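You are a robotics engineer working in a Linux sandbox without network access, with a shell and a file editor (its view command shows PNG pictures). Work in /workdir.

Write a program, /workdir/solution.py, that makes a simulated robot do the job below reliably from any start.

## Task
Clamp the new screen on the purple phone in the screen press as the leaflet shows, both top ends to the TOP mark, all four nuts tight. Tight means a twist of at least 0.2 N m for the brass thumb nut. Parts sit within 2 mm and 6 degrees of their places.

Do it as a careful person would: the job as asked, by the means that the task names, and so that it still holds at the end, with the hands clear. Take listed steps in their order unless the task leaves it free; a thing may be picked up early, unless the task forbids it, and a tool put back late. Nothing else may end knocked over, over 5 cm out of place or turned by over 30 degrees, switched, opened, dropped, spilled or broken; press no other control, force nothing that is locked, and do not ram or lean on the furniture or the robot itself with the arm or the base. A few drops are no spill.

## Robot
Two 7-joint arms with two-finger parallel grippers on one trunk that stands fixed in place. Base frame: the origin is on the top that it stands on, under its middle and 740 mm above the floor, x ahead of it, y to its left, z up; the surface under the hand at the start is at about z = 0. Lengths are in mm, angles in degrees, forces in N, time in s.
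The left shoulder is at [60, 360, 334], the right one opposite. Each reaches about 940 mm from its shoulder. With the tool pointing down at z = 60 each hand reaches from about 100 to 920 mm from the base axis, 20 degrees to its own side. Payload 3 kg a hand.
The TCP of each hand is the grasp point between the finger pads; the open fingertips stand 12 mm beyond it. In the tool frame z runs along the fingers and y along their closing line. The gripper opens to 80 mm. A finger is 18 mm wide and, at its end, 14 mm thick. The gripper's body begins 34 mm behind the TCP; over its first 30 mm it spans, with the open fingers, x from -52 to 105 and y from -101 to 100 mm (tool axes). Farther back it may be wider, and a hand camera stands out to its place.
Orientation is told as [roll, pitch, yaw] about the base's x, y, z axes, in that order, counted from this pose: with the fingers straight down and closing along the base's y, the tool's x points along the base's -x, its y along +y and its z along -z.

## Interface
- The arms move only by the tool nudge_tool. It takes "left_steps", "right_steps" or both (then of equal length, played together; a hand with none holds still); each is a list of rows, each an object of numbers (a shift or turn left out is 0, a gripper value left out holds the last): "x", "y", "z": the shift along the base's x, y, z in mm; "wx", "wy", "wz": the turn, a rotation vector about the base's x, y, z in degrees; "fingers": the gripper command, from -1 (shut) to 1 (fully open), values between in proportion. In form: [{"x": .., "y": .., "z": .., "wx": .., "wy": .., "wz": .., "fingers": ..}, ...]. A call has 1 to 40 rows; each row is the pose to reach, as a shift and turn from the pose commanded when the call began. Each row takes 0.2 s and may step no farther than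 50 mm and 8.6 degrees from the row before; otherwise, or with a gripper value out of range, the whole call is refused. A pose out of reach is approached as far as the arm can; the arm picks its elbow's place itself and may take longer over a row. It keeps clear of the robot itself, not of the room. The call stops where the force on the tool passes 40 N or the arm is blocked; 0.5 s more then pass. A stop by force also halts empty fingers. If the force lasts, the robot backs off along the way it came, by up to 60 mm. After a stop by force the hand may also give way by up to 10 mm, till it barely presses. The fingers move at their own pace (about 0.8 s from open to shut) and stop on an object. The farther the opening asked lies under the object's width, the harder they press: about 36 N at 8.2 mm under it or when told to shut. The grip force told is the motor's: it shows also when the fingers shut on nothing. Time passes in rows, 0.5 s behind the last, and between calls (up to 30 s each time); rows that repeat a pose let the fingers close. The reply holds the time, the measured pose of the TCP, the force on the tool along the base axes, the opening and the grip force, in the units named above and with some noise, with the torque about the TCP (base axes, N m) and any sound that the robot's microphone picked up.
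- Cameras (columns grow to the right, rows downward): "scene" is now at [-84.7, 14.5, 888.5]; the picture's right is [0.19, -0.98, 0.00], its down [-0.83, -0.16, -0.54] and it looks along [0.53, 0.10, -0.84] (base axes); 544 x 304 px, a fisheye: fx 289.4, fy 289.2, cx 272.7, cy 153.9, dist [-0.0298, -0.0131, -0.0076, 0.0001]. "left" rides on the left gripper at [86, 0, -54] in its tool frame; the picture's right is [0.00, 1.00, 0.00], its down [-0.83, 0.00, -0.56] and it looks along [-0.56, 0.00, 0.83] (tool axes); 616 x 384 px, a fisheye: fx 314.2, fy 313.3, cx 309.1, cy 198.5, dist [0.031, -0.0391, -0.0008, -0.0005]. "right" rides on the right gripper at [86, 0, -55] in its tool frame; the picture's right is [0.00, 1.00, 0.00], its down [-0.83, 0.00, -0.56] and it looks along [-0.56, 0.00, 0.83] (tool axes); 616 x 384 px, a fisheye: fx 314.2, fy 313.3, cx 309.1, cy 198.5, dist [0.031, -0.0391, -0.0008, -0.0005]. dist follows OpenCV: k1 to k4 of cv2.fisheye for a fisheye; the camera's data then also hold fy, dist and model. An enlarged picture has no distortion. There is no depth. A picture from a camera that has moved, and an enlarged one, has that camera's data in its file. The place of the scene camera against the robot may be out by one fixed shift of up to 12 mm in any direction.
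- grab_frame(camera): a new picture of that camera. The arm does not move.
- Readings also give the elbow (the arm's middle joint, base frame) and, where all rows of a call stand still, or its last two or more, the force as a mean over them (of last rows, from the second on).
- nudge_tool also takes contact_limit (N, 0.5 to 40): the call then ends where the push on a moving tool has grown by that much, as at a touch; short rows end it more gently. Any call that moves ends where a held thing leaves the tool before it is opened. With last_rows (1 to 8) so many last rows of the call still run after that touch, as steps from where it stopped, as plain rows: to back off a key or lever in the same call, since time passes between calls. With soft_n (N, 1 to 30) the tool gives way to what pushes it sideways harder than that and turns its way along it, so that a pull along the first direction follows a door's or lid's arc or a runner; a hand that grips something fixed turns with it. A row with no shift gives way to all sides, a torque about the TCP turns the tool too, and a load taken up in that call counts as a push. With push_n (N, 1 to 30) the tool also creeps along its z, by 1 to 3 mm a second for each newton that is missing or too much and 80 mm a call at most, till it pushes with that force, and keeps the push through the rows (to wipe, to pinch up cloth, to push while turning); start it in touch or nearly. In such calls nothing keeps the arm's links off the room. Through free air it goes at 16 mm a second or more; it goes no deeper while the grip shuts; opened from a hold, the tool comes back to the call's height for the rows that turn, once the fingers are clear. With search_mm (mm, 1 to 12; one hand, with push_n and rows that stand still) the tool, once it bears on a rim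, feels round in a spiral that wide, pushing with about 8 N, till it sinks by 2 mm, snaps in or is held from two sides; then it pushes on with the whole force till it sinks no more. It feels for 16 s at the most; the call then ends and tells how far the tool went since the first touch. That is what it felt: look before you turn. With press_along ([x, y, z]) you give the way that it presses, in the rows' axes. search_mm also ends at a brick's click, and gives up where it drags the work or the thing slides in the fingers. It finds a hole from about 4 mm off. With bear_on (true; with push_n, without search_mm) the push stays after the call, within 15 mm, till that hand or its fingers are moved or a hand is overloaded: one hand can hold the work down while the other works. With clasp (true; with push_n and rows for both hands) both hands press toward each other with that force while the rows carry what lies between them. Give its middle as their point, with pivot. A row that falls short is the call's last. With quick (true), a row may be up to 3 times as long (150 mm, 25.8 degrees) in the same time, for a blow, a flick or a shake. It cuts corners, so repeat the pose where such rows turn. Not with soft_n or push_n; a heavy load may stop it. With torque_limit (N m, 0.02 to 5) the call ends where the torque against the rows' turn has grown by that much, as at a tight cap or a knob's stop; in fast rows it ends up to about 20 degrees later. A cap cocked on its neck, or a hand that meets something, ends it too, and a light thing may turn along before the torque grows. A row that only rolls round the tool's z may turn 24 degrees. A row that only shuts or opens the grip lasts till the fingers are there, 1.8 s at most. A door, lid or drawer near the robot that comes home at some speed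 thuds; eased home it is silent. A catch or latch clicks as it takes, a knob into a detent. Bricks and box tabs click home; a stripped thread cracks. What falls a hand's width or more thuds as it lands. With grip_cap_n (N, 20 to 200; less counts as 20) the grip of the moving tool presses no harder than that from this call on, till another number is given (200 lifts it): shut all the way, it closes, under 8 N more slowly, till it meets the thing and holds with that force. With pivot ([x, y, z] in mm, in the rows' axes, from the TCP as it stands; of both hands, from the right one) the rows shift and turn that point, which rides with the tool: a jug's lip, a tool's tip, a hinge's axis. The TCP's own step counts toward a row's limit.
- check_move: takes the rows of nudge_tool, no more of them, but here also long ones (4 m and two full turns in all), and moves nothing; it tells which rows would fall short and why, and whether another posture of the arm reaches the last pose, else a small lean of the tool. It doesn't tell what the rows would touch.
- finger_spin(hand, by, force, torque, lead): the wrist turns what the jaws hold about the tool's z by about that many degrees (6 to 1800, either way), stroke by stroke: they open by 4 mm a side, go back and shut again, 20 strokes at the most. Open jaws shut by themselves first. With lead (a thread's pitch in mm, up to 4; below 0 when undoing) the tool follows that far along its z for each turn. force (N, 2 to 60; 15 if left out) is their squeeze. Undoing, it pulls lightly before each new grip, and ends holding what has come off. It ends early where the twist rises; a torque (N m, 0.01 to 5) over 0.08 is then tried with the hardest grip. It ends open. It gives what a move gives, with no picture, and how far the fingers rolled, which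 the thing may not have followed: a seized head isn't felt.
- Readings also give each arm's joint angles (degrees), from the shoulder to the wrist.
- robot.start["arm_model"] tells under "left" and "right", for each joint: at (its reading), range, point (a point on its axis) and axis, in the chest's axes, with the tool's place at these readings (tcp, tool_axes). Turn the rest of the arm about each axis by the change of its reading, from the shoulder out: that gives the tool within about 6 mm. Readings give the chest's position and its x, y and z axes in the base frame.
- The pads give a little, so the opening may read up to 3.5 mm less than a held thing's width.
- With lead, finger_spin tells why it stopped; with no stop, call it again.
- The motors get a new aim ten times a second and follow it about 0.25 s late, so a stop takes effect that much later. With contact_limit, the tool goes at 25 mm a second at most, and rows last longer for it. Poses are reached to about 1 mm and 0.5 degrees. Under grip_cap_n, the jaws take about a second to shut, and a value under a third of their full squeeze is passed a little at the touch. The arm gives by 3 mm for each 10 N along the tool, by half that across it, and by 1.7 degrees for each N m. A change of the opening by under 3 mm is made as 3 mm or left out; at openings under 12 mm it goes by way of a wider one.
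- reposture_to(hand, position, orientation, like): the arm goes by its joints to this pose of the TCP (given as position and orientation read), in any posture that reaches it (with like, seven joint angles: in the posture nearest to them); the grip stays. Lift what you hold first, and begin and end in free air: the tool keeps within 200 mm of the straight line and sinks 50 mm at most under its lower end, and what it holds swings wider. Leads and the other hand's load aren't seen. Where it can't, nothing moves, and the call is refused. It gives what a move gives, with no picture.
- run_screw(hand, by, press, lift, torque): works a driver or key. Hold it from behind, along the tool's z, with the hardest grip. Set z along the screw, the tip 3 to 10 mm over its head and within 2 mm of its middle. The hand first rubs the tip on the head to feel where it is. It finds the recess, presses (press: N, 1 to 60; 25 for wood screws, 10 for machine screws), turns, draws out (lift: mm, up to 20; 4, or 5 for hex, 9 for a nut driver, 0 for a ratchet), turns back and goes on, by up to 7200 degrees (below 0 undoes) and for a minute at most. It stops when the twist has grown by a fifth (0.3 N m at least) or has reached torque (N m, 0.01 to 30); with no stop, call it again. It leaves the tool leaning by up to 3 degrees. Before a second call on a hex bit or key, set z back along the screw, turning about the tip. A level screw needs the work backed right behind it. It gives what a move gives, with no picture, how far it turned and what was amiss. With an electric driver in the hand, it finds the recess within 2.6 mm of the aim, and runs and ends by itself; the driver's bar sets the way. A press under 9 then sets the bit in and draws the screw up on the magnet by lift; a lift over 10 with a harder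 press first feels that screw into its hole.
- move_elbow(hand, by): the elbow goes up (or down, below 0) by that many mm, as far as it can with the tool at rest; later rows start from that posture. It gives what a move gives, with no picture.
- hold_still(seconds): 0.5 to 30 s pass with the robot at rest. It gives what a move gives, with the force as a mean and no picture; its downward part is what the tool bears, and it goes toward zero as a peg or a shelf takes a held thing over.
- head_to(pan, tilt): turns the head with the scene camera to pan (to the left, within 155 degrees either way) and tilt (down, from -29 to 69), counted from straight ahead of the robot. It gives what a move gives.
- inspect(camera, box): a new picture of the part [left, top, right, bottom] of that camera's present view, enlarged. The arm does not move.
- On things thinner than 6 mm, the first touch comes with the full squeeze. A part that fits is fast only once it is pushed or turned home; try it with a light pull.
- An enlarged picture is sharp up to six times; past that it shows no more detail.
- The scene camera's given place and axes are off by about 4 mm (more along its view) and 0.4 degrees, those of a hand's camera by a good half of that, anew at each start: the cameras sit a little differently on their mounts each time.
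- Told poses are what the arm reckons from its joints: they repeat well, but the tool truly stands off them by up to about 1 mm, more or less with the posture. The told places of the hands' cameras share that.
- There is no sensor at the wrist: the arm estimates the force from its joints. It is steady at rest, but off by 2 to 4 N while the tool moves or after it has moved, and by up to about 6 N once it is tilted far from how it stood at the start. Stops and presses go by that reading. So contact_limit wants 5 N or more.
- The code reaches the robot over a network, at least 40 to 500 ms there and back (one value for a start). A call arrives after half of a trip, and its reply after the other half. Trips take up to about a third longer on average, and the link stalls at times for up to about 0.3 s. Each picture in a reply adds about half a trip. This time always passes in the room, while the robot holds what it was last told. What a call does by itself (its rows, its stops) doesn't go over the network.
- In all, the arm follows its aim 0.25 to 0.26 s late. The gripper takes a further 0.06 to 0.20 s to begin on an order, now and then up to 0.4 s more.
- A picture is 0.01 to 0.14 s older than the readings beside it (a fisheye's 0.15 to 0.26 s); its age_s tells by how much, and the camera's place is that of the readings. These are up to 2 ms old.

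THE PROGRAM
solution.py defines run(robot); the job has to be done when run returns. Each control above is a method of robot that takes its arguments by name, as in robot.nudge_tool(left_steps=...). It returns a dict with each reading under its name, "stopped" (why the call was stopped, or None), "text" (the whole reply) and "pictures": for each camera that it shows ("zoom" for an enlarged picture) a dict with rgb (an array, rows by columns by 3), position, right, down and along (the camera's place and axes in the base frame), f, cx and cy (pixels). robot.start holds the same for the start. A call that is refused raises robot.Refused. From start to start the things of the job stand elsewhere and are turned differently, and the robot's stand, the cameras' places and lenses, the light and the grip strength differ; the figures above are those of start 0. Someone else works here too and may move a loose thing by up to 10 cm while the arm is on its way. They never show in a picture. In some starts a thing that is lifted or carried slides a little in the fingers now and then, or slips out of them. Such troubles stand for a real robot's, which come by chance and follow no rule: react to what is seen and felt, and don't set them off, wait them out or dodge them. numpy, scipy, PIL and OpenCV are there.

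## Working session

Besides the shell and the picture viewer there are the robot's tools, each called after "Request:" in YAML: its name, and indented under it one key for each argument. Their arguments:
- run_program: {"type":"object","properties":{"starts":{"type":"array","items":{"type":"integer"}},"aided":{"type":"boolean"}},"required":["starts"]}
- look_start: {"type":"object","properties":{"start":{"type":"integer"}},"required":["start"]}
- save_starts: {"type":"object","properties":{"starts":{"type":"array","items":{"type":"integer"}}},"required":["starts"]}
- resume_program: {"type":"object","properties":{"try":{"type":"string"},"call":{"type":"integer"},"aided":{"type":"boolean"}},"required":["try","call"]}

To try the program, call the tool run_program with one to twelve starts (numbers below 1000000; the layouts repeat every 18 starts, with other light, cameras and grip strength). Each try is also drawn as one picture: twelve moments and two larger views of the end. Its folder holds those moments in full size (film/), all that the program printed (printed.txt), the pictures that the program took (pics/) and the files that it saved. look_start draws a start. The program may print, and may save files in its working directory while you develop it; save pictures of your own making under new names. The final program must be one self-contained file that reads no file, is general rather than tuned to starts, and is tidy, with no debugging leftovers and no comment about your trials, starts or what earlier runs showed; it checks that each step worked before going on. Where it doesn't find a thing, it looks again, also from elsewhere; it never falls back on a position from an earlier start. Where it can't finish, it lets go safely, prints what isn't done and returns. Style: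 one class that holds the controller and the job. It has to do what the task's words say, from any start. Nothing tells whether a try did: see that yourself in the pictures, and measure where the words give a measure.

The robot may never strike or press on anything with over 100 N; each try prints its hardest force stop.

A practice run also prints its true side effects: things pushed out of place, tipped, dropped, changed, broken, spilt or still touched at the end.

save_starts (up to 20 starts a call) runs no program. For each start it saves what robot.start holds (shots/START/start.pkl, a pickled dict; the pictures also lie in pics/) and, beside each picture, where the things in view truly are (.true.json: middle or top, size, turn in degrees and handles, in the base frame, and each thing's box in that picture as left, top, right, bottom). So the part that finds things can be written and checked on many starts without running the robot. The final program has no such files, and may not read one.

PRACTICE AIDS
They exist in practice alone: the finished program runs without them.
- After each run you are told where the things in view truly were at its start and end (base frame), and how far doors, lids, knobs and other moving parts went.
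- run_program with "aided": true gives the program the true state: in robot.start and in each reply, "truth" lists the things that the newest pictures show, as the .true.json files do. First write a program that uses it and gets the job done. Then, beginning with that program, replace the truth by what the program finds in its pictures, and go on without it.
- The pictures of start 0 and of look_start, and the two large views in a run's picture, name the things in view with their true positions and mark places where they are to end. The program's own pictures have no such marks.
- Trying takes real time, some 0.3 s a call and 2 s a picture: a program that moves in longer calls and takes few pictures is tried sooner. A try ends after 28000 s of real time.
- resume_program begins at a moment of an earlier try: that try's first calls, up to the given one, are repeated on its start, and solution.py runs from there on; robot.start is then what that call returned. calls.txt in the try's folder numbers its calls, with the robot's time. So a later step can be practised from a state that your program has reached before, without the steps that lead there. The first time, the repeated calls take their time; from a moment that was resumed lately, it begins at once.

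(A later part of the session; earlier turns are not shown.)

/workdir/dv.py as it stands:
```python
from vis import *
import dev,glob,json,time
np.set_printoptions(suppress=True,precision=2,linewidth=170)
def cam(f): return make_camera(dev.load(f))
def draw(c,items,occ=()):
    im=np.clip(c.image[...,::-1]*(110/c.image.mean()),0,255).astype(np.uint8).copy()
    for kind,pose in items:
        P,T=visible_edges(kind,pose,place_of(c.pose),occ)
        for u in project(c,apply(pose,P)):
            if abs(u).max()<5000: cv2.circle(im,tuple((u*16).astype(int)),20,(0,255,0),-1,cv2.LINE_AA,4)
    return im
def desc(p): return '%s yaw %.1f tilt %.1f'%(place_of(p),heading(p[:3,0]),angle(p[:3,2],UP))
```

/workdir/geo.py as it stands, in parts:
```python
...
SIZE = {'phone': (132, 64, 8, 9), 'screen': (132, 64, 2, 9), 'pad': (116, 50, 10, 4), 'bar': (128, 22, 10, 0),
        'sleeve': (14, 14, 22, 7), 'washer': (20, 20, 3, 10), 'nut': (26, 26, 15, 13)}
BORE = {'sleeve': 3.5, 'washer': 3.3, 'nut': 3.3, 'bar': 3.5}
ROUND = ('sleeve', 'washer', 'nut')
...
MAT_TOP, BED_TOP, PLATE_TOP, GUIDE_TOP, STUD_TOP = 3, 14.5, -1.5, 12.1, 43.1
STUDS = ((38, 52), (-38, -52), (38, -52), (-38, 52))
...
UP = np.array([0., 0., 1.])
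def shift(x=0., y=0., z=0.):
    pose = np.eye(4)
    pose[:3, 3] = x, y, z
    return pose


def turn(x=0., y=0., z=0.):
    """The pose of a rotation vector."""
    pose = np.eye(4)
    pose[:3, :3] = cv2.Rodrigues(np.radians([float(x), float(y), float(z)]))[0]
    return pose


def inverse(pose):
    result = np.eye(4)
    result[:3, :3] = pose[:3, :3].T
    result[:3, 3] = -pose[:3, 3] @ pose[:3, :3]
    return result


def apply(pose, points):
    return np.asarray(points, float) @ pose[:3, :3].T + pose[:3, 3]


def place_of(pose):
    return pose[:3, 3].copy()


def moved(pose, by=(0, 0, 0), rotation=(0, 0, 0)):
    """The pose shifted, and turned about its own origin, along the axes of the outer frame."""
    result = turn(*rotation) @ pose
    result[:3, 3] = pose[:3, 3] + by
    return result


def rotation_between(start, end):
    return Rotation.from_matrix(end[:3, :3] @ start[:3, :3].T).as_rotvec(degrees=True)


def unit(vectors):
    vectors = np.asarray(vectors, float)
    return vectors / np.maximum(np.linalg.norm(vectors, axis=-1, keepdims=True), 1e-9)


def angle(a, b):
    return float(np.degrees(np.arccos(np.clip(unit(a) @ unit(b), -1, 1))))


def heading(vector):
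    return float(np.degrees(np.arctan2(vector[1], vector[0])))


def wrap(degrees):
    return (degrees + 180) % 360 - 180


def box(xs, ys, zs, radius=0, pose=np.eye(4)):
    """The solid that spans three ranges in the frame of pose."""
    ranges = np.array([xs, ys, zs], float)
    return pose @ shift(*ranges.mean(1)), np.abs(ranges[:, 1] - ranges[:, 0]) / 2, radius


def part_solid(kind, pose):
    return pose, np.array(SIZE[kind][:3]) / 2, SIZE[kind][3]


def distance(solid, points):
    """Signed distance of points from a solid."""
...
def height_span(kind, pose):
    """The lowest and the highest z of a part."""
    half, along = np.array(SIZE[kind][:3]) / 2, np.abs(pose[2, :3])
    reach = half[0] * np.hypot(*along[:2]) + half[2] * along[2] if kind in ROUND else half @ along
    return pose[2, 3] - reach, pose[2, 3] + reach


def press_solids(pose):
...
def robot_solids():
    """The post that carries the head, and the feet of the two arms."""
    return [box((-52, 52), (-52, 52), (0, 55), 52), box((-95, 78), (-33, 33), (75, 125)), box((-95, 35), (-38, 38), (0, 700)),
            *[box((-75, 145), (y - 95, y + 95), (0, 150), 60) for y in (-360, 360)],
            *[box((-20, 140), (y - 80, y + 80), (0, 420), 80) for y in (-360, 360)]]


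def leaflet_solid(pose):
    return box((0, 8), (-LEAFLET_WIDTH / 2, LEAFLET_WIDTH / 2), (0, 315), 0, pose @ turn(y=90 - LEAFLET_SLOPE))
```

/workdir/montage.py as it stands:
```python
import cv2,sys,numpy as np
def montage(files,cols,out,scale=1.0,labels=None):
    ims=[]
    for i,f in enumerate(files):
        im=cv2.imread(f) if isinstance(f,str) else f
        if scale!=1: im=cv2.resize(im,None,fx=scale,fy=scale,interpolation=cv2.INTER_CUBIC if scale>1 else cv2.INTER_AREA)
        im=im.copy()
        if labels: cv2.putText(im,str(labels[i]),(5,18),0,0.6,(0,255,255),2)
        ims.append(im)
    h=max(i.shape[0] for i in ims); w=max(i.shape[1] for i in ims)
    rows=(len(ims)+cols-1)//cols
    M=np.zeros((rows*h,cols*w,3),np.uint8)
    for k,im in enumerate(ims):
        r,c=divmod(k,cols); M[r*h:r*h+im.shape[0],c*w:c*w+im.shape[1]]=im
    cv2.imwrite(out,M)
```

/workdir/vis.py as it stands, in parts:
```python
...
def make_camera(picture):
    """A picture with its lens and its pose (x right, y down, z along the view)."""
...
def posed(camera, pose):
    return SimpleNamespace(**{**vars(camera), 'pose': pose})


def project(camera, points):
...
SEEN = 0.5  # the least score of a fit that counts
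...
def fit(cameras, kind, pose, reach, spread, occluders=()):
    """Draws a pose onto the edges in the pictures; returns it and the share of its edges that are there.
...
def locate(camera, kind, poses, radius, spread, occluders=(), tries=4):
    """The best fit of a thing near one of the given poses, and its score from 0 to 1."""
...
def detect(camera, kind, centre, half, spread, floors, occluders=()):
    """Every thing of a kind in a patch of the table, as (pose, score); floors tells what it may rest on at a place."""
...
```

```bash
cd /workdir && for r in 005_start11 006_start11; do echo == $r; sed -n '/^def run/,$p' runs/$r/solution.py | head -50; cut -c1-200 runs/$r/printed.txt | head -40; done
```

```text
== 005_start11
def run(robot):
    b=B(robot)
    b.go('left',[380,48,284]); 
    C=np.array([263,30,25.])
    for yaw,pitch,dist in [(0,30,230),(0,0,220),(0,-12,220),(-45,0,220),(-90,0,220),(-90,30,230),(45,0,220),(80,20,220),(0,10,170)]:
        p,R=viewpose(C,dist,yaw,pitch)
        b.go('left',p,R,hold=2); b.show('left',str((yaw,pitch,p.round())))
        zoomat(b,'left',C,105)
        if dist<200:
            for d in [(-52,-40,10),(52,40,10),(-32,66,-8),(32,-66,-8),(0,-80,-14)]:
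                zoomat(b,'left',C+d,30)
    for T,rad in [((223,270,14),80),((308,270,11),80),((393,270,8),75)]:
        for yaw,pitch,dist in [(0,-15,220),(0,30,220)]:
            p,R=viewpose(T,dist,yaw,pitch)
            b.go('left',p,R,hold=2); b.show('left',str((yaw,pitch,p.round())))
            zoomat(b,'left',T,rad)
    b.go('left',[330,270,250],ori())
    b.go('right',[400,-300,240])
    for T,rad in [((278,-230,12),20),((339,-246,11),22),((347,-112,14),20)]:
        for yaw,pitch,dist in [(90,-15,190),(90,25,170)]:
            p,R=viewpose(T,dist,yaw,pitch)
            b.go('right',p,R,hold=2); b.show('right',str((yaw,pitch,p.round())))
            zoomat(b,'right',T,rad)
(0, 30, array([293.,  30., 165.])) t 3.9 left [292.9, 30.2, 164.0] [-0.1, 30.0, -0.2] F [-0.1, -0.5, 1.2] T [0.05, -0.04, -0.05] w 80.1 g 0.0 q [28.8, 3.7, 17.9, 140.7, 23.7, 59.5, 30.3] stop None
(0, 0, array([225.,  30., 153.])) t 6.1 left [226.1, 29.4, 152.7] [0.2, 0.2, -0.1] F [-0.8, -0.7, 0.4] T [0.14, 0.02, 0.1] w 80.1 g 0.1 q [35.1, -10.9, 30.7, 161.1, 11.8, 29.1, 54.9] stop None
(0, -12, array([199.,  30., 142.])) t 7.9 left [198.7, 30.9, 141.9] [-0.4, -12.1, 0.3] F [1.3, -1.1, 0.9] T [0.03, 0.24, 0.05] w 80.1 g 0.1 q [28.4, -14.1, 44.8, 166.7, -4.7, 19.5, 77.3] stop None
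(-45, 0, array([236.,  57., 153.])) t 10.7 left [236.5, 56.2, 153.0] [0.0, -0.1, -45.2] F [-0.1, -0.7, -0.1] T [0.09, -0.1, -0.08] w 80.1 g 0.0 q [44.9, -13.3, 17.0, 164.8, 8.2, 28.1, 9.0] stop None
(-90, 0, array([263.,  68., 153.])) t 13.3 left [262.8, 68.0, 152.8] [0.3, -0.1, -89.8] F [-0.4, -1.6, -0.1] T [0.11, 0.02, -0.06] w 80.1 g 0.0 q [48.2, -12.2, 7.9, 164.3, 3.2, 27.6, -36.6] stop None
(-90, 30, array([263.,  -0., 165.])) t 15.5 left [263.1, -0.3, 164.6] [0.2, 30.2, -89.7] F [-0.1, 0.4, -0.5] T [0.0, 0.15, 0.02] w 80.1 g 0.1 q [49.1, 8.5, 16.5, 133.2, -15.4, 67.5, -14.1] stop None
(45, 0, array([236.,   3., 153.])) t 20.5 left [235.8, 2.9, 152.3] [-0.2, -0.1, 44.5] F [0.9, -1.3, 0.8] T [0.22, 0.09, 0.12] w 80.1 g 0.1 q [46.0, -5.6, 18.5, 156.6, 3.3, 28.6, 106.0] stop None
(80, 20, array([264.,  38., 158.])) t 23.3 left [264.7, 38.8, 158.3] [-0.1, 20.1, 80.2] F [-0.7, -0.8, 1.6] T [0.05, -0.09, 0.01] w 80.1 g 0.0 q [57.2, -10.4, 3.7, 164.2, 52.5, 16.6, 91.6] stop None
(0, 10, array([268.,  30., 112.])) t 26.9 left [268.2, 29.4, 111.6] [0.1, 9.9, -0.1] F [-0.5, -0.9, 0.7] T [0.13, -0.13, -0.03] w 80.1 g 0.1 q [54.2, 2.6, 2.4, 153.9, 16.3, 30.1, 41.9] stop None
(0, -15, array([153., 270., 128.])) t 32.0 left [214.2, 143.6, 119.6] [0.0, -1.9, 0.2] F [0.0, -1.1, 0.8] T [0.13, 0.15, -0.18] w 80.1 g 0.1 q [0.3, -56.5, 82.9, 173.9, 78.7, 55.6, 7.9] stop None
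(0, 30, array([254., 270., 144.])) t 34.3 left [254.1, 269.4, 143.2] [-0.4, 30.2, -0.5] F [-0.4, -1.1, 1.7] T [0.12, -0.15, 0.03] w 80.1 g 0.0 q [-47.7, -55.4, 77.6, 164.8, 53.6, 86.7, -26.6] stop Non
(0, -15, array([238., 270., 125.])) t 36.1 left [248.4, 270.3, 136.7] [0.0, 14.9, 0.1] F [0.3, -1.1, 0.4] T [-0.15, -0.05, 0.16] w 80.1 g 0.0 q [-34.5, -78.1, 80.1, 173.9, 72.0, 92.4, -27.8] stop None
(0, 30, array([339., 270., 141.])) t 37.5 left [269.2, 269.5, 137.4] [-0.1, 18.5, -0.1] F [-1.2, -0.5, 1.7] T [-0.08, -0.06, 0.11] w 80.1 g 0.1 q [-44.2, -74.5, 81.3, 168.1, 68.6, 92.4, -31.3] stop No
(0, -15, array([323., 270., 122.])) t 39.1 left [294.0, 270.2, 130.8] [0.1, 3.3, 0.1] F [-0.7, -0.1, 1.4] T [-0.13, -0.18, 0.06] w 80.1 g 0.1 q [-35.8, -77.6, 84.3, 173.6, 81.3, 81.2, -28.9] stop None
(0, 30, array([424., 270., 138.])) t 40.4 left [311.1, 269.8, 131.5] [-0.1, 7.1, 0.0] F [-0.8, -0.9, 0.6] T [0.07, -0.08, 0.0] w 80.1 g 0.0 q [-44.5, -73.9, 83.9, 168.4, 77.0, 81.5, -31.8] stop None
(90, -15, array([ 278., -277.,  106.])) t 46.2 right [326.0, -286.6, 158.1] [3.0, -9.0, 54.7] F [-0.7, 0.8, -2.6] T [-0.11, -0.12, -0.11] w 80.1 g 0.1 q [-43.8, -73.3, 75.4, 173.7, 82.6, 78.6, -94.5] 
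(90, 25, array([ 278., -202.,   94.])) t 49.1 right [278.0, -201.9, 94.3] [-0.3, 25.0, 89.6] F [-1.1, -0.1, -1.9] T [-0.21, -0.23, 0.22] w 80.1 g 0.0 q [-25.7, -75.5, 99.7, 161.9, 68.5, 71.7, -88.7] s
(90, -15, array([ 339., -293.,  105.])) t 51.7 right [339.0, -293.2, 105.2] [0.1, -15.2, 90.2] F [0.3, 1.8, -2.0] T [-0.15, 0.09, -0.11] w 80.1 g 0.1 q [-58.5, -52.0, 84.5, 169.5, 88.2, 65.3, -141.6] 
(90, 25, array([ 339., -218.,   93.])) t 54.8 right [339.1, -217.5, 93.7] [0.0, 25.0, 89.7] F [-1.1, -1.0, -1.7] T [-0.16, -0.26, 0.13] w 80.1 g 0.1 q [-44.0, -59.1, 100.7, 157.7, 56.8, 53.6, -90.3] s
(90, -15, array([ 347., -159.,  108.])) t 57.5 right [347.3, -158.9, 108.1] [-0.4, -14.9, 90.4] F [-1.0, 1.7, -2.5] T [-0.04, -0.3, 0.0] w 80.1 g 0.1 q [-44.6, -36.9, 89.2, 161.4, 86.4, 46.5, -120.4] 
(90, 25, array([347., -84.,  96.])) t 60.6 right [346.7, -85.3, 96.3] [0.1, 24.9, 89.7] F [-1.5, -0.1, -1.8] T [-0.22, -0.24, 0.16] w 80.1 g 0.1 q [-49.1, -51.2, 105.6, 140.9, 42.5, 56.7, -70.3] stop 
== 006_start11
def run(robot):
    b=B(robot)
    b.go('left',[380,92,284]); b.go('left',[360,200,220],ori(0,-20,-90))
    b.go('right',[400,-300,240]); b.go('right',[360,-130,150],ori(0,0,0),fingers=-0.35,hold=5); b.show('right')
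    T=np.array([360,-130,170.])
    p,R=viewpose(T,330,-90,-56); b.go('left',p,R,hold=2); b.show('left')
    zoomat(b,'left',T+[-20,0,60],150); zoomat(b,'left',T,45)
    b.go('right',None,ori(0,0,90),hold=2); b.show('right')
    zoomat(b,'left',T+[0,0,60],150); zoomat(b,'left',T,55)
    b.grip('right',80,5); b.show('right');zoomat(b,'left',T,80)
    b.frame('right')
    print(robot.check_move(right_steps=[{'x':-200,'y':-100},{'x':-200,'y':100,'wz':170},{'x':-340,'y':130,'z':-100}]))
    tgt=np.array([340,-150,120.]);Rt=ori(0,0,60)
    for i in range(4):
        b.go('right',tgt,Rt); b.show('right')
        b.upd(robot.hold_still(seconds=0.5)); b.show('right',' hold')
    for d in [(.3,0,0),(0,.3,0),(0,0,-.3),(-.3,0,0),(1,0,0),(0,-1,0),(0,0,0),(0,0,-20),(0,0,20)]:
        b.upd(robot.nudge_tool(right_steps=[dict(zip('xyz',d))])); b.show('right',str(d))
    r=b.go('right',[300,-170,40],ori(0,0,90),fingers=-1); b.show('right')
    r=b.go('right',[300,-170,5],None,step=5,contact_limit=5); print(r['text']); print({k:v for k,v in r.items() if k!='text' and 'left' not in k})
    r=b.go('right',[300,-170,40]);  b.show('right')
    r=b.go('right',[300,-170,5],None,step=1.5,contact_limit=5); b.show('right')
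    r=b.go('right',[300,-170,100]);  b.show('right')
 t 9.3 right [359.8, -130.1, 149.3] [0.4, 0.3, -0.1] F [-0.1, 1.2, -1.2] T [-0.23, -0.02, 0.05] w 25.9 g 0.1 q [9.8, -8.9, 29.6, 160.1, 10.5, 28.0, 30.0] stop None
 t 12.1 left [361.0, 117.3, 209.3] [1.0, -52.0, -91.2] F [0.6, -0.5, 2.4] T [0.35, 0.0, -0.1] w 80.1 g 0.1 q [90.6, -41.6, -66.2, 167.9, 51.8, 11.8, -117.4] stop stopped in row 6 (left hand): the arm 
 t 16.4 right [359.9, -129.7, 149.1] [0.1, -0.3, 90.0] F [-0.4, 0.2, -1.5] T [-0.1, -0.03, 0.11] w 25.9 g 0.1 q [20.1, -8.2, 18.6, 160.2, 6.3, 27.6, -57.0] stop None
 t 19.5 right [359.9, -129.7, 149.1] [0.1, -0.3, 90.0] F [-0.3, 0.2, -1.4] T [-0.11, -0.01, 0.1] w 79.8 g 0.2 q [20.1, -8.2, 18.6, 160.2, 6.3, 27.6, -57.0] stop None
{'stopped': None, 'text': 'right hand would fall short: row 1, 2, 3 (row 1: joint 4 at its end (1 is at the shoulder); short by 106.0 mm and 0.0 degrees; no clear posture reaches the last pose from he
 t 22.0 right [339.4, -150.3, 120.3] [-0.1, 0.1, 59.9] F [-1.3, 0.7, -1.5] T [0.0, -0.05, 0.17] w 79.8 g 0.0 q [16.7, -6.6, 22.0, 165.3, 6.6, 20.9, -27.5] stop None
 hold t 23.3 right [339.4, -150.2, 120.3] [-0.1, 0.1, 60.2] F [-1.4, 0.8, -1.4] T [-0.01, -0.05, 0.15] w 79.8 g 0.0 q [16.7, -6.6, 22.0, 165.3, 6.6, 21.0, -27.7] stop None
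 t 24.1 right [340.3, -150.0, 120.1] [-0.1, 0.1, 59.6] F [-1.5, 0.3, -1.5] T [-0.05, -0.07, 0.18] w 79.8 g 0.0 q [16.6, -6.4, 22.0, 165.1, 6.4, 21.0, -27.2] stop None
 hold t 25.4 right [340.3, -150.0, 120.2] [-0.1, 0.1, 59.7] F [-1.4, 0.4, -1.4] T [-0.05, -0.06, 0.19] w 79.8 g 0.0 q [16.6, -6.4, 22.0, 165.1, 6.4, 21.0, -27.2] stop None
 t 26.4 right [340.3, -150.0, 120.1] [-0.1, 0.1, 60.2] F [-1.2, 0.2, -1.1] T [0.0, -0.18, 0.2] w 79.8 g 0.1 q [16.6, -6.4, 21.9, 165.1, 6.4, 21.0, -27.7] stop None
 hold t 27.6 right [340.3, -150.0, 120.1] [-0.1, 0.1, 60.2] F [-1.3, 0.3, -1.1] T [-0.01, -0.19, 0.2] w 79.8 g 0.0 q [16.6, -6.4, 22.0, 165.1, 6.4, 21.0, -27.7] stop None
 t 28.5 right [340.3, -150.0, 120.1] [-0.1, 0.1, 60.2] F [-1.2, 0.4, -1.2] T [-0.02, -0.18, 0.2] w 79.8 g 0.0 q [16.6, -6.4, 22.0, 165.1, 6.4, 21.0, -27.7] stop None
 hold t 29.8 right [340.3, -150.0, 120.1] [-0.1, 0.1, 60.2] F [-1.2, 0.4, -1.1] T [-0.03, -0.18, 0.19] w 79.8 g 0.1 q [16.6, -6.4, 22.0, 165.1, 6.4, 21.0, -27.7] stop None
(0.3, 0, 0) t 30.7 right [340.3, -150.0, 120.1] [-0.1, 0.1, 60.2] F [-1.2, 0.4, -1.2] T [-0.02, -0.18, 0.2] w 79.8 g 0.0 q [16.6, -6.4, 22.0, 165.1, 6.4, 21.0, -27.7] stop None
(0, 0.3, 0) t 31.6 right [340.3, -150.0, 120.1] [-0.1, 0.1, 60.2] F [-1.3, 0.4, -1.2] T [-0.03, -0.2, 0.2] w 79.8 g 0.1 q [16.6, -6.4, 22.0, 165.1, 6.4, 21.0, -27.7] stop None
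(0, 0, -0.3) t 32.8 right [340.2, -150.2, 119.3] [0.1, -0.1, 59.8] F [-0.6, 0.4, -1.2] T [0.08, -0.13, 0.11] w 79.8 g 0.0 q [16.8, -6.2, 21.8, 165.2, 7.1, 20.7, -28.0] stop None
(-0.3, 0, 0) t 33.7 right [340.3, -150.2, 119.3] [0.1, -0.1, 59.8] F [-0.7, 0.4, -1.1] T [0.07, -0.13, 0.11] w 79.8 g 0.0 q [16.7, -6.2, 21.8, 165.2, 7.1, 20.7, -28.0] stop None
(1, 0, 0) t 34.7 right [340.3, -150.2, 119.3] [0.1, -0.1, 59.8] F [-0.6, 0.4, -1.2] T [0.08, -0.13, 0.1] w 79.8 g 0.0 q [16.7, -6.2, 21.8, 165.2, 7.1, 20.7, -28.0] stop None
(0, -1, 0) t 35.6 right [340.3, -150.2, 119.3] [0.1, -0.1, 59.8] F [-0.6, 0.4, -1.1] T [0.08, -0.12, 0.1] w 79.8 g 0.1 q [16.7, -6.2, 21.8, 165.2, 7.1, 20.7, -28.0] stop None
(0, 0, 0) t 36.5 right [340.3, -150.2, 119.3] [0.1, -0.1, 59.8] F [-0.5, 0.5, -1.1] T [0.08, -0.11, 0.11] w 79.8 g 0.0 q [16.7, -6.2, 21.8, 165.2, 7.1, 20.7, -28.0] stop None
(0, 0, -20) t 37.5 right [341.0, -150.5, 99.9] [0.1, -0.1, 59.8] F [0.0, -0.1, -1.6] T [-0.15, 0.01, 0.14] w 79.8 g 0.0 q [15.2, -1.5, 22.1, 165.0, 2.5, 16.3, -24.9] stop None
(0, 0, 20) t 38.4 right [340.8, -150.6, 119.8] [0.1, -0.2, 59.9] F [0.0, 0.8, -2.7] T [-0.1, 0.06, -0.1] w 79.8 g 0.0 q [16.5, -6.3, 21.9, 165.2, 7.2, 20.7, -28.3] stop None
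 t 40.0 right [300.1, -170.2, 39.8] [-0.1, 0.4, 90.3] F [0.0, -0.1, -0.9] T [-0.11, -0.04, -0.01] w 0.0 g 19.6 q [27.9, 10.5, 2.0, 168.5, -31.3, 1.4, -29.1] stop None
time: 41.9
left_position: [361.0, 117.4, 209.2]
left_orientation: [1.0, -52.0, -91.2]
left_ft_force: [0.4, -0.8, 3.1]
left_torque: [0.45, -0.02, -0.09]
left_grip_width: 80.1
left_grasp_force: 0.0
left_joint angles: [90.6, -41.6, -66.2, 167.9, 51.7, 11.8, -117.3]
left_elbow: [137.0, 543.9, 591.7]
right_position: [299.7, -169.7, 15.4]
right_orientation: [0.1, 0.3, 90.1]
right_ft_force: [-0.8, 1.2, -1.5]
right_torque: [-0.19, -0.13, 0.12]
right_grip_width: 0.0
right_grasp_force: 0.1
right_joint angles: [38.5, 17.5, -8.6, 166.3, -34.2, -4.1, -25.7]
right_elbow: [203.2, -262.0, 611.0]
```

```bash
cd /workdir
cat > job.py <<'E'
from vis import *
# ------------------------------------------------------------------------------------ hands and arms

HANDS = {'left': 1, 'right': -1}
DOWN = turn(y=180)
TIP = 12.3  # the fingertips stand this far beyond the TCP


def tool_pose(place, yaw=0., pitch=0., roll=0.):
    return shift(*place) @ turn(z=yaw) @ turn(y=pitch) @ turn(x=roll) @ DOWN


def raised(pose, by):
    return moved(pose, UP * by)


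def yaw_and_lean(pose):
    lean = unit(np.cross(-UP, pose[:3, 2])) * angle(-UP, pose[:3, 2])
    return heading(-(turn(*-lean) @ pose)[:3, 0]), lean


def grid(xs, ys, zs, radius):
    return np.array(list(itertools.product(xs, ys, zs, [radius])), float)


def hand_balls(opening):
    """The hand as small balls (x, y, z, radius) in the tool frame."""
    balls = [grid(np.linspace(-9, 9, 5), side * (opening / 2 + np.linspace(0, np.interp(z, (-22, -6), (26, 14)), 4)), [z], -(z < -6) * -2)
             for side in (-1, 1) for z in (TIP, 7, 2, -3, -9, -15, -22, -29)]
    balls += [grid(np.linspace(-20, 20, 5), np.linspace(-96, 96, 21), [-39], 5),
              grid((-22, 22), np.linspace(-92, 92, 11), (-60, -90), 10),
              grid((-47, -36), (-11, 0, 11), (-45, -60, -75), 5)]
    balls += [grid([x], (-14, 0, 14), [z], 6) for x, z in ((92, -53), (98, -60), (104, -68), (92, -75), (80, -60), (60, -75))]
    balls += [grid([x * np.cos(a)], [x * np.sin(a)], [z], 25) for a in np.arange(12) * np.pi / 6
              for x, z in ((65, -125), (30, -170), (45, -215), (30, -260))]
    return np.concatenate(balls)


def part_balls(kind, pose):
    length, width, height, _ = SIZE[kind]
    radius = min(height / 2, 5)
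    balls = grid(*[np.linspace(radius - s / 2, s / 2 - radius, int(s / 8) + 2) for s in (length, width, height)], radius)
    return np.c_[apply(pose, balls[:, :3]), balls[:, 3]]


def finger_solids(pose, opening):
    return [box((-9, 9), side * (opening / 2 + np.array([0.5, out])), zs, 0, pose)
            for side in (-1, 1) for out, zs in ((14, (-6, TIP)), (24, (-34, -6)))]


def clearance(poses, balls, solids):
    """The least gap between the balls, at any of the poses, and the solids."""
    points = np.concatenate([apply(pose, balls[:, :3]) for pose in poses])
    radii, gap = np.tile(balls[:, 3], len(poses)), 15.
    for solid in solids:
        reach = np.abs(solid[0][:3, :3]) @ solid[1] + 40
        near = (np.abs(points - place_of(solid[0])) < reach).all(1)
        if near.any():
            gap = min(gap, (distance(solid, points[near]) - radii[near]).min())
    return gap


# ------------------------------------------------------------------------------------------- the job

# The steps of the leaflet: each part, and the seat of its middle in the press's frame.
STEPS = ([('phone', shift(z=4)), ('screen', shift(z=9)), ('pad', shift(z=15))]
         + [('sleeve', shift(x, y, PLATE_TOP + 11)) for x, y in STUDS]
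         + [('bar', shift(x, 0, PLATE_TOP + 27) @ turn(z=90)) for x in (38, -38)]
         + [('washer', shift(x, y, PLATE_TOP + 33.5)) for x, y in STUDS]
         + [('nut', shift(x, y, PLATE_TOP + 42.5)) for x, y in STUDS])
# How high over a part's underside the fingertips may end, the best first.
TIP_HEIGHT = {'phone': (1.5,), 'screen': (-0.8, 0.5), 'pad': (2, 5), 'sleeve': (11, 15), 'bar': (2, 5),
              'washer': (-1, 0.8), 'nut': (3, 7, 10.5)}
JAW_GAP = 3.5  # between each open finger and the part
STAND_TOP = 10  # of the stands that the phone, the screen and the washers lie on
TRAVEL_FLOOR = 34  # no loose part stands higher


class ScreenClamping:
    """Steers the two arms and does the job. A step that fails raises RuntimeError and is tried again."""

    def __init__(self, robot):
        self.robot, self.reading = robot, dict(robot.start)
        self.lens = {name: make_camera(picture) for name, picture in robot.start['pictures'].items()}
        self.mount = {hand: inverse(self.tool(hand)) @ self.lens[hand].pose for hand in HANDS}
        self.shoulder = {hand: np.add(robot.start['chest position'], robot.start['arm_model'][hand]['point'][1])
                         for hand in HANDS}
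        self.mount_error = {hand: np.eye(4) for hand in HANDS}
        self.scene_error = np.eye(4)
        self.press = self.leaflet = None
        self.press_seen_by = {}
        self.parts, self.stands = [], []
        self.hand = None  # the hand at work; the other one is parked
        self.held = self.grasp = None  # the part in it, and the tool's pose in that part's frame

    # -------------------------------------------------------------------------------------- controls

    def call(self, control, **arguments):
        reply = getattr(self.robot, control)(**arguments)
        self.reading.update(reply)
        return reply

    def tool(self, hand=None):
        hand = hand or self.hand
        roll, pitch, yaw = self.reading[hand + '_orientation']
        return tool_pose(self.reading[hand + '_position'], yaw, pitch, roll)

    def opening(self):
        return self.reading[self.hand + '_grip_width']

    def rows(self, poses, **extra):
        start = self.tool()
        steps = [np.r_[place_of(pose) - place_of(start), rotation_between(start, pose)] for pose in poses]
        return {self.hand + '_steps': [dict(zip(('x', 'y', 'z', 'wx', 'wy', 'wz'), map(float, step)), **extra) for step in steps]}

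    def follow(self, poses, **options):
        """Moves the tool through the poses; returns why it was stopped, if it was."""
        return self.call('nudge_tool', **self.rows(poses), **options)['stopped']

    def set_fingers(self, opening, **options):
        self.call('nudge_tool', **{self.hand + '_steps': [{'fingers': min(opening / 40 - 1, 1.)}]}, **options)

    def zoom(self, name, place, radius):
        """An enlarged picture round a place."""
        lens = self.lens[name] if name == 'scene' else posed(self.lens[name], self.tool(name) @ self.mount[name])
        size = np.array(lens.image.shape[1::-1])
        half = min(radius * lens.focus[0] / np.linalg.norm(place - place_of(lens.pose)), size[1] / 2)
        middle = np.clip(project(lens, place), half, size - half)
        camera = make_camera(self.call('inspect', camera=name, box=[int(v) for v in (*middle - half, *middle + half)])['pictures']['zoom'])
        return posed(camera, self.scene_error @ camera.pose if name == 'scene' else camera.pose @ self.mount_error[name])

    # ---------------------------------------------------------------------------- the room, as known

    def floor_at(self, place):
        return MAT_TOP if distance(mat_solid(self.press), np.r_[place[:2], 1.5]) < 0 else 0

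    def things(self, without=None):
        """The solids that stand on the table, apart from the robot."""
        solids = [] if self.leaflet is None else [leaflet_solid(self.leaflet)]
        if self.press is not None:
            solids += press_solids(self.press)
        return solids + [part_solid(part.kind, part.pose) for part in self.parts if part is not without and part is not self.held]

    def obstacles(self, without=None):
        solids = self.things(without) + self.stands + robot_solids() + [box((-300, 900), (-900, 900), (-200, 0))]
        return solids if self.press is None else solids + [mat_solid(self.press), *peg_solids(self.press)]

    def floors(self, kind, place):
        """The heights on which a part near a place may rest."""
        heights = {self.floor_at(place)} | ({STAND_TOP} if kind in ('phone', 'screen', 'washer') else set())
        for solid in press_solids(self.press)[:1] + [part_solid(part.kind, part.pose) for part in self.parts if part.seated]:
            if distance(solid, np.r_[place[:2], solid[0][2, 3]]) < 20:
                heights.add(round(solid[0][2, 3] + solid[1][2]))
        return sorted(heights)

    # --------------------------------------------------------------------------------------- motion

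    def arm_bearing(self, hand, pose):
        """The direction in which the arm points, and the yaw of the tool counted on from the middle of the wrist's range."""
        bearing = heading(apply(pose, (0, 0, -207)) - self.shoulder[hand])
        middle = bearing - 45 * HANDS[hand]
        return bearing, middle, wrap(yaw_and_lean(pose)[0] - middle)

    def strain(self, hand, pose):
        """How near its limits the arm is in a pose: 0 at ease, 1 and over beyond them."""
        bearing, _, twist = self.arm_bearing(hand, pose)
        outward = np.cross(np.cross(pose[:3, 2], turn(z=bearing)[:3, 0]), pose[:3, 2])
        wrist = apply(pose, (0, 0, -207)) - 88 * unit(outward) - self.shoulder[hand]
        span = np.clip(np.linalg.norm(wrist), 70, 719)
        strains = [(abs(twist) - 100) / 55, (span - 640) / 76, (300 - span) / (60 if hand == 'left' else 110)]
        if hand == 'left':  # its elbow swings out toward the wall where the upper arm leans back
            lean = angle(wrist, UP) - np.degrees(np.arccos(np.clip((span ** 2 - 47600) / (653 * span), -1, 1))) - 14.6
            strains.append(316 * np.sin(np.radians(lean)) * np.sin(np.radians(bearing)) / 45)
        return max(0, *strains)

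    def between(self, start, goal, step=40, twist=8):
        """The poses on the straight way, turning as the wrist's range allows."""
        ends = [np.r_[place_of(pose), sum(self.arm_bearing(self.hand, pose)[1:]), yaw_and_lean(pose)[1]] for pose in (start, goal)]
        way = ends[1] - ends[0]
        count = int(max(np.linalg.norm(way[:3]) / step, np.hypot(way[3], np.linalg.norm(way[4:]) * 1.1) / twist)) + 1
        return [shift(*p[:3]) @ turn(*p[4:]) @ turn(z=p[3]) @ DOWN for p in np.linspace(*ends, count + 1)[1:]]

    def in_reach(self, poses):
        """Asks the robot whether the arm can follow the poses."""
        picked = [poses[i] for i in np.unique(np.linspace(0, len(poses) - 1, 40).round().astype(int))]
        return self.hand + ' hand would fall short' not in self.robot.check_move(**self.rows(picked))

    def routes(self, goal):
        """Ways to the goal that keep clear of everything known, the simplest first."""
        start, solids = self.tool(), self.obstacles() + [box((-300, 900), (-900, 900), (0, TRAVEL_FLOOR))]
        balls = hand_balls(self.opening())
        if self.held:
            balls = np.concatenate([balls, part_balls(self.held.kind, inverse(self.grasp))])
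        hub = np.array([390, -40 * HANDS[self.hand], 160])
        stops = [start, raised(start, max(130 - start[2, 3], 1)), moved(start, hub - place_of(start)),
                 moved(goal, hub - place_of(goal)), raised(goal, max(130 - goal[2, 3], 1)), goal]
        margin = min(8, *[clearance([pose], balls, solids) - 1 for pose in (start, goal)])
        limit = max(1, self.strain(self.hand, start) + 0.05)

        @functools.cache
        def leg(i, j):
            poses = self.between(stops[i], stops[j], 15, 6)
            return max(self.strain(self.hand, pose) for pose in poses) < limit and clearance(poses, balls, solids) >= margin

        for count in range(5):
            for vias in itertools.combinations(range(1, 5), count):
                legs = list(zip((0, *vias), (*vias, 5)))
                if all(leg(*ends) for ends in legs):
                    yield [pose for i, j in legs for pose in self.between(stops[i], stops[j])]

    def play(self, poses):
        for first in range(0, len(poses), 20):
            rest = [poses[-1]] * 2 * (first + 20 >= len(poses))
            stopped = self.follow(poses[first:first + 20] + rest)
            if stopped:
                raise RuntimeError('a move was ' + stopped)
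        if np.linalg.norm(place_of(self.tool()) - place_of(poses[-1])) > 6:
            raise RuntimeError('the arm fell short')

    def travel(self, goal):
        for poses in itertools.islice(self.routes(goal), 6):
            if self.in_reach(poses):
                return self.play(poses)
        raise RuntimeError('there is no free way for the %s hand' % self.hand)

    def glide(self, goal, step=20):
        self.play(self.between(self.tool(), goal, step))

    def feel_down(self, goal, step=2., force=8):
        """Goes slowly to the goal, unless something is touched; returns the height that is left."""
        self.follow(self.between(self.tool(), goal, step)[:40], contact_limit=force)
        return self.tool()[2, 3] - goal[2, 3]

    def gate(self):
        """The pose through which the hand leaves and enters its parking place."""
        return tool_pose((460, self.shoulder[self.hand][1], 270))

    def park(self):
        if self.hand:
            self.travel(self.gate())
            self.glide(moved(self.gate(), (-80, 15 * HANDS[self.hand], 270)), 45)
            self.hand = None

    def use(self, hand):
        if hand != self.hand:
            self.park()
            self.hand = hand
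            self.glide(self.gate(), 45)

    # --------------------------------------------------------------------------------------- seeing

    def overview(self, pan):
        """Pictures of the whole table from the head."""
        self.park()
        self.call('head_to', pan=pan, tilt=66)
        self.lens['scene'] = make_camera(self.call('grab_frame', camera='scene')['pictures']['scene'])
        return [self.zoom('scene', np.array([290, y, 0]), 275) for y in (0, 260, -260)]

    def get_bearings(self):
        """Finds the press, the leaflet and the parts."""
        for self.hand in sorted(HANDS, key=lambda hand: -abs(self.tool(hand)[1, 3])):
            self.park()
        for pan in (0, 15, -15):
            cameras = self.overview(pan)
            found = [hit for camera in cameras for hit in detect(camera, 'press', TABLE[0], TABLE[1], (20, 20, 20, .5, .5, 5), None)]
            leaflet, score = locate(self.lens['scene'], 'leaflet', [shift(500) @ turn(z=yaw) for yaw in range(-12, 13, 3)],
                                    220, (20, 20, 1, .5, .5, 5))
            if found and score > SEEN:
                break
        else:
            raise RuntimeError('the press or the leaflet is not to be seen')
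        press = levelled(max(found, key=lambda hit: hit[1])[0])
        self.leaflet, self.press = leaflet, press @ turn(z=180 * (press[1, 0] > 0))
        seen = self.press
        self.calibrate('right')
        self.press = self.press_seen_by['right']
        self.scene_error = self.press @ inverse(seen)
        cameras = [posed(camera, self.scene_error @ camera.pose) for camera in cameras]
        self.leaflet = fit(cameras, 'leaflet', moved(self.scene_error @ leaflet, -UP * self.scene_error[2, 3]), 8, (20, 20, .5, .3, .3, 5))[0]
        for camera in cameras:
            self.take_stock(camera, *TABLE)

    def calibrate(self, hand):
        """Looks at the press from three sides, to measure it and how the hand's camera really sits."""
        self.use(hand)
        cameras, presses = [], []
        for twist in (-85, 0, 85):
            pose = tool_pose(place_of(self.press) + (0, 0, 125))
            self.travel(moved(pose, rotation=UP * (self.arm_bearing(hand, pose)[1] + twist)))
            camera = self.zoom(hand, place_of(self.press), 115)
            guesses = [shift(*self.press[:2, 3], BED_TOP + z) @ turn(z=heading(self.press[:3, 0]) + yaw)
                       for z in (-5, 0, 5) for yaw in (-2, 0, 2)]
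            press, score = locate(camera, 'press', guesses, 25, (10, 10, 10, 2, 2, 3), self.things()[-len(self.parts):] if self.parts else ())
            if score > SEEN:
                cameras.append(camera)
                presses.append(press)
        if len(cameras) < 2:
            raise RuntimeError('the %s hand does not see the press' % hand)
        self.mount_error[hand], self.press_seen_by[hand] = hand_eye(cameras, presses)

    def take_stock(self, camera, centre, half):
        """Brings the list of loose parts up to date from a picture; returns those that it shows."""
        near, shown = np.linalg.norm(place_of(camera.pose) - place_of(self.press)) < 700, []
        occluders = [leaflet_solid(self.leaflet), *robot_solids(0.2), *press_solids(self.press)[1:],
                     *[part_solid(part.kind, part.pose) for part in self.parts if part.seated]]
        for kind in ('phone', 'screen', 'pad', 'bar', 'nut', 'sleeve', 'washer'):
            wanted = sum(k == kind for k, _ in STEPS) - sum(part.kind == kind and part.seated for part in self.parts)
            if not wanted:
                continue
            hiding = occluders + press_solids(self.press)[:1] * (kind == 'screen' and not any(part.seated for part in self.parts))
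            for pose, score in detect(camera, kind, centre, half, (10, 10, 3, 6, 6, 5), functools.partial(self.floors, kind), hiding):
                occluders.append(part_solid(kind, pose))
                pose = at_rest(camera, kind, pose, self.floors(kind, place_of(pose)))
                part = SimpleNamespace(kind=kind, pose=pose, score=score + near, seated=False)
                twins = [other for other in self.loose(kind) if np.linalg.norm((other.pose - pose)[:2, 3]) < 13]
                if near or all(other.score < score for other in twins):
                    self.parts = [other for other in self.parts if all(other is not twin for twin in twins)] + [part]
                    shown.append(part)
            for part in sorted(self.loose(kind), key=lambda part: -part.score)[wanted:]:
                self.forget(part)
        return shown

    def loose(self, kind):
        return [part for part in self.parts if part.kind == kind and not part.seated]

    def forget(self, part):
        self.parts = [other for other in self.parts if other is not part]

    def viewpoints(self, hand, place, height, like=None):
        """Poses from which a hand's camera looks at a place, the easiest first."""
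        found = []
        for yaw, (pitch, roll) in itertools.product(range(0, 360, 15), ((0, 0), (20, 0), (-20, 0), (0, 20), (0, -20), (40, 0))):
            pose = tool_pose(place, yaw, pitch, roll) @ shift(z=-height)
            strain = self.strain(hand, pose)
            if strain < 1:
                away = 0 if like is None else np.linalg.norm(rotation_between(like, pose)) / 90
                found.append((strain ** 2 + away + np.hypot(pitch, roll) / 30, pose))
        balls, solids = hand_balls(80), self.obstacles()
        return (pose for _, pose in sorted(found, key=lambda item: item[0]) if clearance([pose], balls, solids) > 8)

    def look_at(self, place, height, radius, like=None):
        """A picture of a place by the hand at work."""
        for pose in itertools.islice(self.viewpoints(self.hand, place, height, like), 0, 24, 3):
            for poses in itertools.islice(self.routes(pose), 3):
                if self.in_reach(poses):
                    self.play(poses)
                    return self.zoom(self.hand, place, radius)
        raise RuntimeError('the %s hand finds no place to look from' % self.hand)

    def examine(self, part, like):
        """Looks closely at a loose part and its neighbours; returns the part as it lies now."""
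        radius = 60 if part.kind in ROUND else 90
        self.set_fingers(80)
        camera = self.look_at(place_of(part.pose), 95 if part.kind in ROUND else 120, radius, like)
        self.forget(part)
        shown = [other for other in self.take_stock(camera, place_of(part.pose), 1.3 * radius) if other.kind == part.kind]
        away = [np.linalg.norm((other.pose - part.pose)[:3, 3]) for other in shown]
        if min(away, default=np.inf) > 25:
            raise RuntimeError('the %s is not where it was' % part.kind)
        return shown[int(np.argmin(away))]

    def search(self, kind):
        """Looks for a kind of part from the head, and then from the hands, spot by spot."""
        for pan in (0, -25, 25):
            for camera in self.overview(pan):
                self.take_stock(camera, *TABLE)
            if self.loose(kind):
                return
        raise RuntimeError('no %s is to be found' % kind)

    # ------------------------------------------------------------------------------------- planning

    def best_grip(self, part, options):
        """The cheapest of the options (cost, grasp, where the part may be put) that a hand has room and reach for."""
        balls, solids = hand_balls(SIZE[part.kind][1] + 2 * JAW_GAP), self.obstacles(part)
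        ranked = []
        for hand, (cost, grasp, targets) in itertools.product(HANDS, options):
            strain = max(self.strain(hand, raised(part.pose @ grasp, z)) for z in (0, 45))
            if strain < 1:
                ranked.append((cost + strain ** 2 + 0.4 * (hand != self.hand) + 0.4 * (hand not in self.press_seen_by), hand, grasp, targets))
        best = None
        for cost, hand, grasp, targets in sorted(ranked, key=lambda item: item[0]):
            if best and cost >= best.cost:
                break
            gap = clearance([raised(part.pose @ grasp, z) for z in (0, 15, 40)], balls, solids)
            if gap < 0.4:
                continue
            cost += crowding(gap)
            strains = [max(self.strain(hand, raised(target @ grasp, z)) for z in (0, 70)) for target in targets]
            for strain, target in sorted(zip(strains, targets), key=lambda item: item[0]):
                if strain >= 1 or best and cost + strain ** 2 >= best.cost:
                    break
                gap = clearance([raised(target @ grasp, z) for z in (1.5, 15, 40)], balls, solids)
                total = cost + strain ** 2 + crowding(gap)
                if gap >= 0.4 and (not best or total < best.cost):
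                    best = SimpleNamespace(cost=total, part=part, hand=hand, grasp=grasp, target=target)
        return best

    def direct_plan(self, part, seat):
        """A grasp with which the part can go straight to its seat."""
        kind, options = part.kind, []
        targets = [self.press @ seat @ turn(z=yaw) for yaw in range(0, 360, {'phone': 360, 'screen': 360}.get(kind, 30 if kind in ROUND else 180))]
        for (rank, height), yaw, pitch, along in itertools.product(
                enumerate(TIP_HEIGHT[kind]), range(0, 360, 15 if kind in ROUND else 180),
                (0, 15, -15, 30) if kind in ('sleeve', 'bar', 'pad') else (0,), (0, 20, -20, 38, -38) if kind == 'bar' else (0,)):
            z = height - SIZE[kind][2] / 2 + TIP * np.cos(np.radians(pitch)) + 9 * np.sin(np.radians(abs(pitch)))
            options.append((0.8 * rank + abs(pitch) / 15 + abs(along) / 30, tool_pose((along, 0, z), yaw, pitch), targets))
        return self.best_grip(part, options)

    # ------------------------------------------------------------------------------------- handling

    def pick(self, plan):
        part, pose = plan.part, plan.part.pose @ plan.grasp
        width = SIZE[part.kind][1]
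        self.set_fingers(width + 2 * JAW_GAP)
        top = max(height_span(part.kind, part.pose)[1] + 6, TRAVEL_FLOOR) + TIP + 3 - pose[2, 3]
        self.travel(raised(pose, top + 8))
        self.glide(raised(pose, top))
        if self.feel_down(raised(pose, 5), 2.5) > 2 or self.feel_down(pose, 1.5) > 2:
            self.glide(raised(self.tool(), 40))
            raise RuntimeError('a finger met something beside the ' + part.kind)
        self.set_fingers(0, grip_cap_n=22 if part.kind in ('screen', 'pad') else 200)
        self.held, self.grasp = part, inverse(part.pose) @ self.tool()
        self.glide(raised(self.tool(), top + 10), 10)
        self.check_grip()

    def check_grip(self):
        if not -5 < self.opening() - SIZE[self.held.kind][1] < 2:
            raise RuntimeError('the %s is not in the fingers' % self.held.kind)

    def sight_in_hand(self, camera):
        """Measures how the held part sits in the fingers."""
        kind, frame = self.held.kind, self.tool() @ DOWN
        camera, fingers = posed(camera, inverse(frame) @ camera.pose), finger_solids(DOWN, self.opening())
        expected, spread = DOWN @ inverse(self.grasp), (4, 2, 3, 1, 6, 1)
        poses = [moved(expected, UP * z, (0, pitch, 0)) for z in (0, -3, 3) for pitch in (0, -4, 4, -9, 9, -16, 16)]
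        pose, score = max(fit([camera], kind, expected, 2, spread, fingers), locate(camera, kind, poses, 12, spread, fingers),
                          key=lambda result: result[1])
        if score < SEEN:
            raise RuntimeError('the %s is not to be seen in the fingers' % kind)
        self.grasp = inverse(pose) @ DOWN

    def sight_press(self, camera):
        """The press, as this picture shows it."""
        hiding = finger_solids(self.tool(), self.opening()) + [part_solid(part.kind, part.pose) for part in self.parts if part.seated]
        if self.held:
            hiding.append(part_solid(self.held.kind, self.tool() @ inverse(self.grasp)))
        press, score = fit([camera], 'press', self.press_seen_by[self.hand], 2.5, (1.5, 1.5, 1, .2, .2, .4), hiding)
        return press if score > 0.4 else self.press_seen_by[self.hand]

    def settle(self, goal):
        """Comes down on a pose till it is met closely: the joints stick over very short moves."""
        aim = goal
        for _ in range(5):
            self.follow([raised(aim, 5), raised(aim, 5), raised(aim, 2.5), aim, aim])
            miss, twist = place_of(goal) - place_of(self.tool()), rotation_between(self.tool(), goal)
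            if np.linalg.norm(miss[:2]) + np.radians(abs(twist[2])) * SIZE[self.held.kind][0] / 2 < 0.35:
                return
            aim = moved(aim, 0.7 * miss, 0.7 * twist)

    def seat_part(self, seat):
        """Lowers the held part to its seat."""
        kind = self.held.kind
        underside = seat[2, 3] - SIZE[kind][2] / 2
        entry = max((STUD_TOP if kind in BORE else GUIDE_TOP) - underside, 0)
        self.travel(raised(self.press_seen_by[self.hand] @ seat @ self.grasp, STUD_TOP + 12 - underside))
        for attempt in range(4):
            self.glide(raised(self.press_seen_by[self.hand] @ seat @ self.grasp, entry + 12), 10)
            self.check_grip()
            camera = self.zoom(self.hand, apply(self.tool(), (0, 0, 25)), 110)
            self.sight_in_hand(camera if kind not in ROUND else self.zoom(self.hand, apply(self.tool(), (0, 0, 10)), 30))
            goal = self.sight_press(camera) @ seat @ self.grasp
            self.settle(raised(goal, entry + 2.5))
            if kind == 'nut':
                return
            gap = max(1, 2 - TIP_HEIGHT[kind][0])
            if self.feel_down(raised(goal, gap), 1.5) < 1.5:
                return
        raise RuntimeError('the %s does not go down to its seat' % kind)

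    def let_go(self):
        self.set_fingers(self.opening() + 2 * JAW_GAP + 2)
        self.held.pose = self.tool() @ inverse(self.grasp)
        self.held = None
        self.glide(raised(self.tool(), max(95 - self.tool()[2, 3], 25)), 8)

    def confirm(self, part, seat):
        """Checks that a part sits in its seat."""
        target = self.press_seen_by[self.hand] @ seat
        self.set_fingers(80)
        camera = self.look_at(place_of(target), 85 if part.kind in ROUND else 115, 50 if part.kind in ROUND else 110, self.tool())
        hiding = press_solids(self.press)[1:] + [part_solid(other.kind, other.pose) for other in self.parts if other.seated]
        pose, score = fit([camera], part.kind, target, 3, (3, 3, 3, 4, 4, 4), hiding)
        error = inverse(target) @ pose
        if score < SEEN or np.linalg.norm(error[:2, 3]) > 2.5 or abs(error[2, 3]) > 3.5 or angle(error[:3, 2], UP) > 5:
            raise RuntimeError('the %s does not sit in its place' % part.kind)
        part.pose, part.seated = self.press @ seat, True

    def install(self, kind, seat):
        if not self.loose(kind):
            self.search(kind)
        plans = [self.direct_plan(part, seat) for part in self.loose(kind)]
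        plan = min(filter(None, plans), key=lambda plan: plan.cost)
        if plan.hand not in self.press_seen_by:
            self.calibrate(plan.hand)
        self.use(plan.hand)
        part = self.examine(plan.part, plan.part.pose @ plan.grasp)
        plan = self.direct_plan(part, seat)
        self.pick(plan)
        seat = inverse(self.press) @ plan.target
        self.seat_part(seat)
        if kind == 'nut':
            return
        self.let_go()
        self.confirm(part, seat)

    def run(self):
        self.get_bearings()
        for kind, seat in STEPS:
            self.install(kind, seat)
        self.park()


def run(robot):
    ScreenClamping(robot).run()
E
```

```text
(no output)
```

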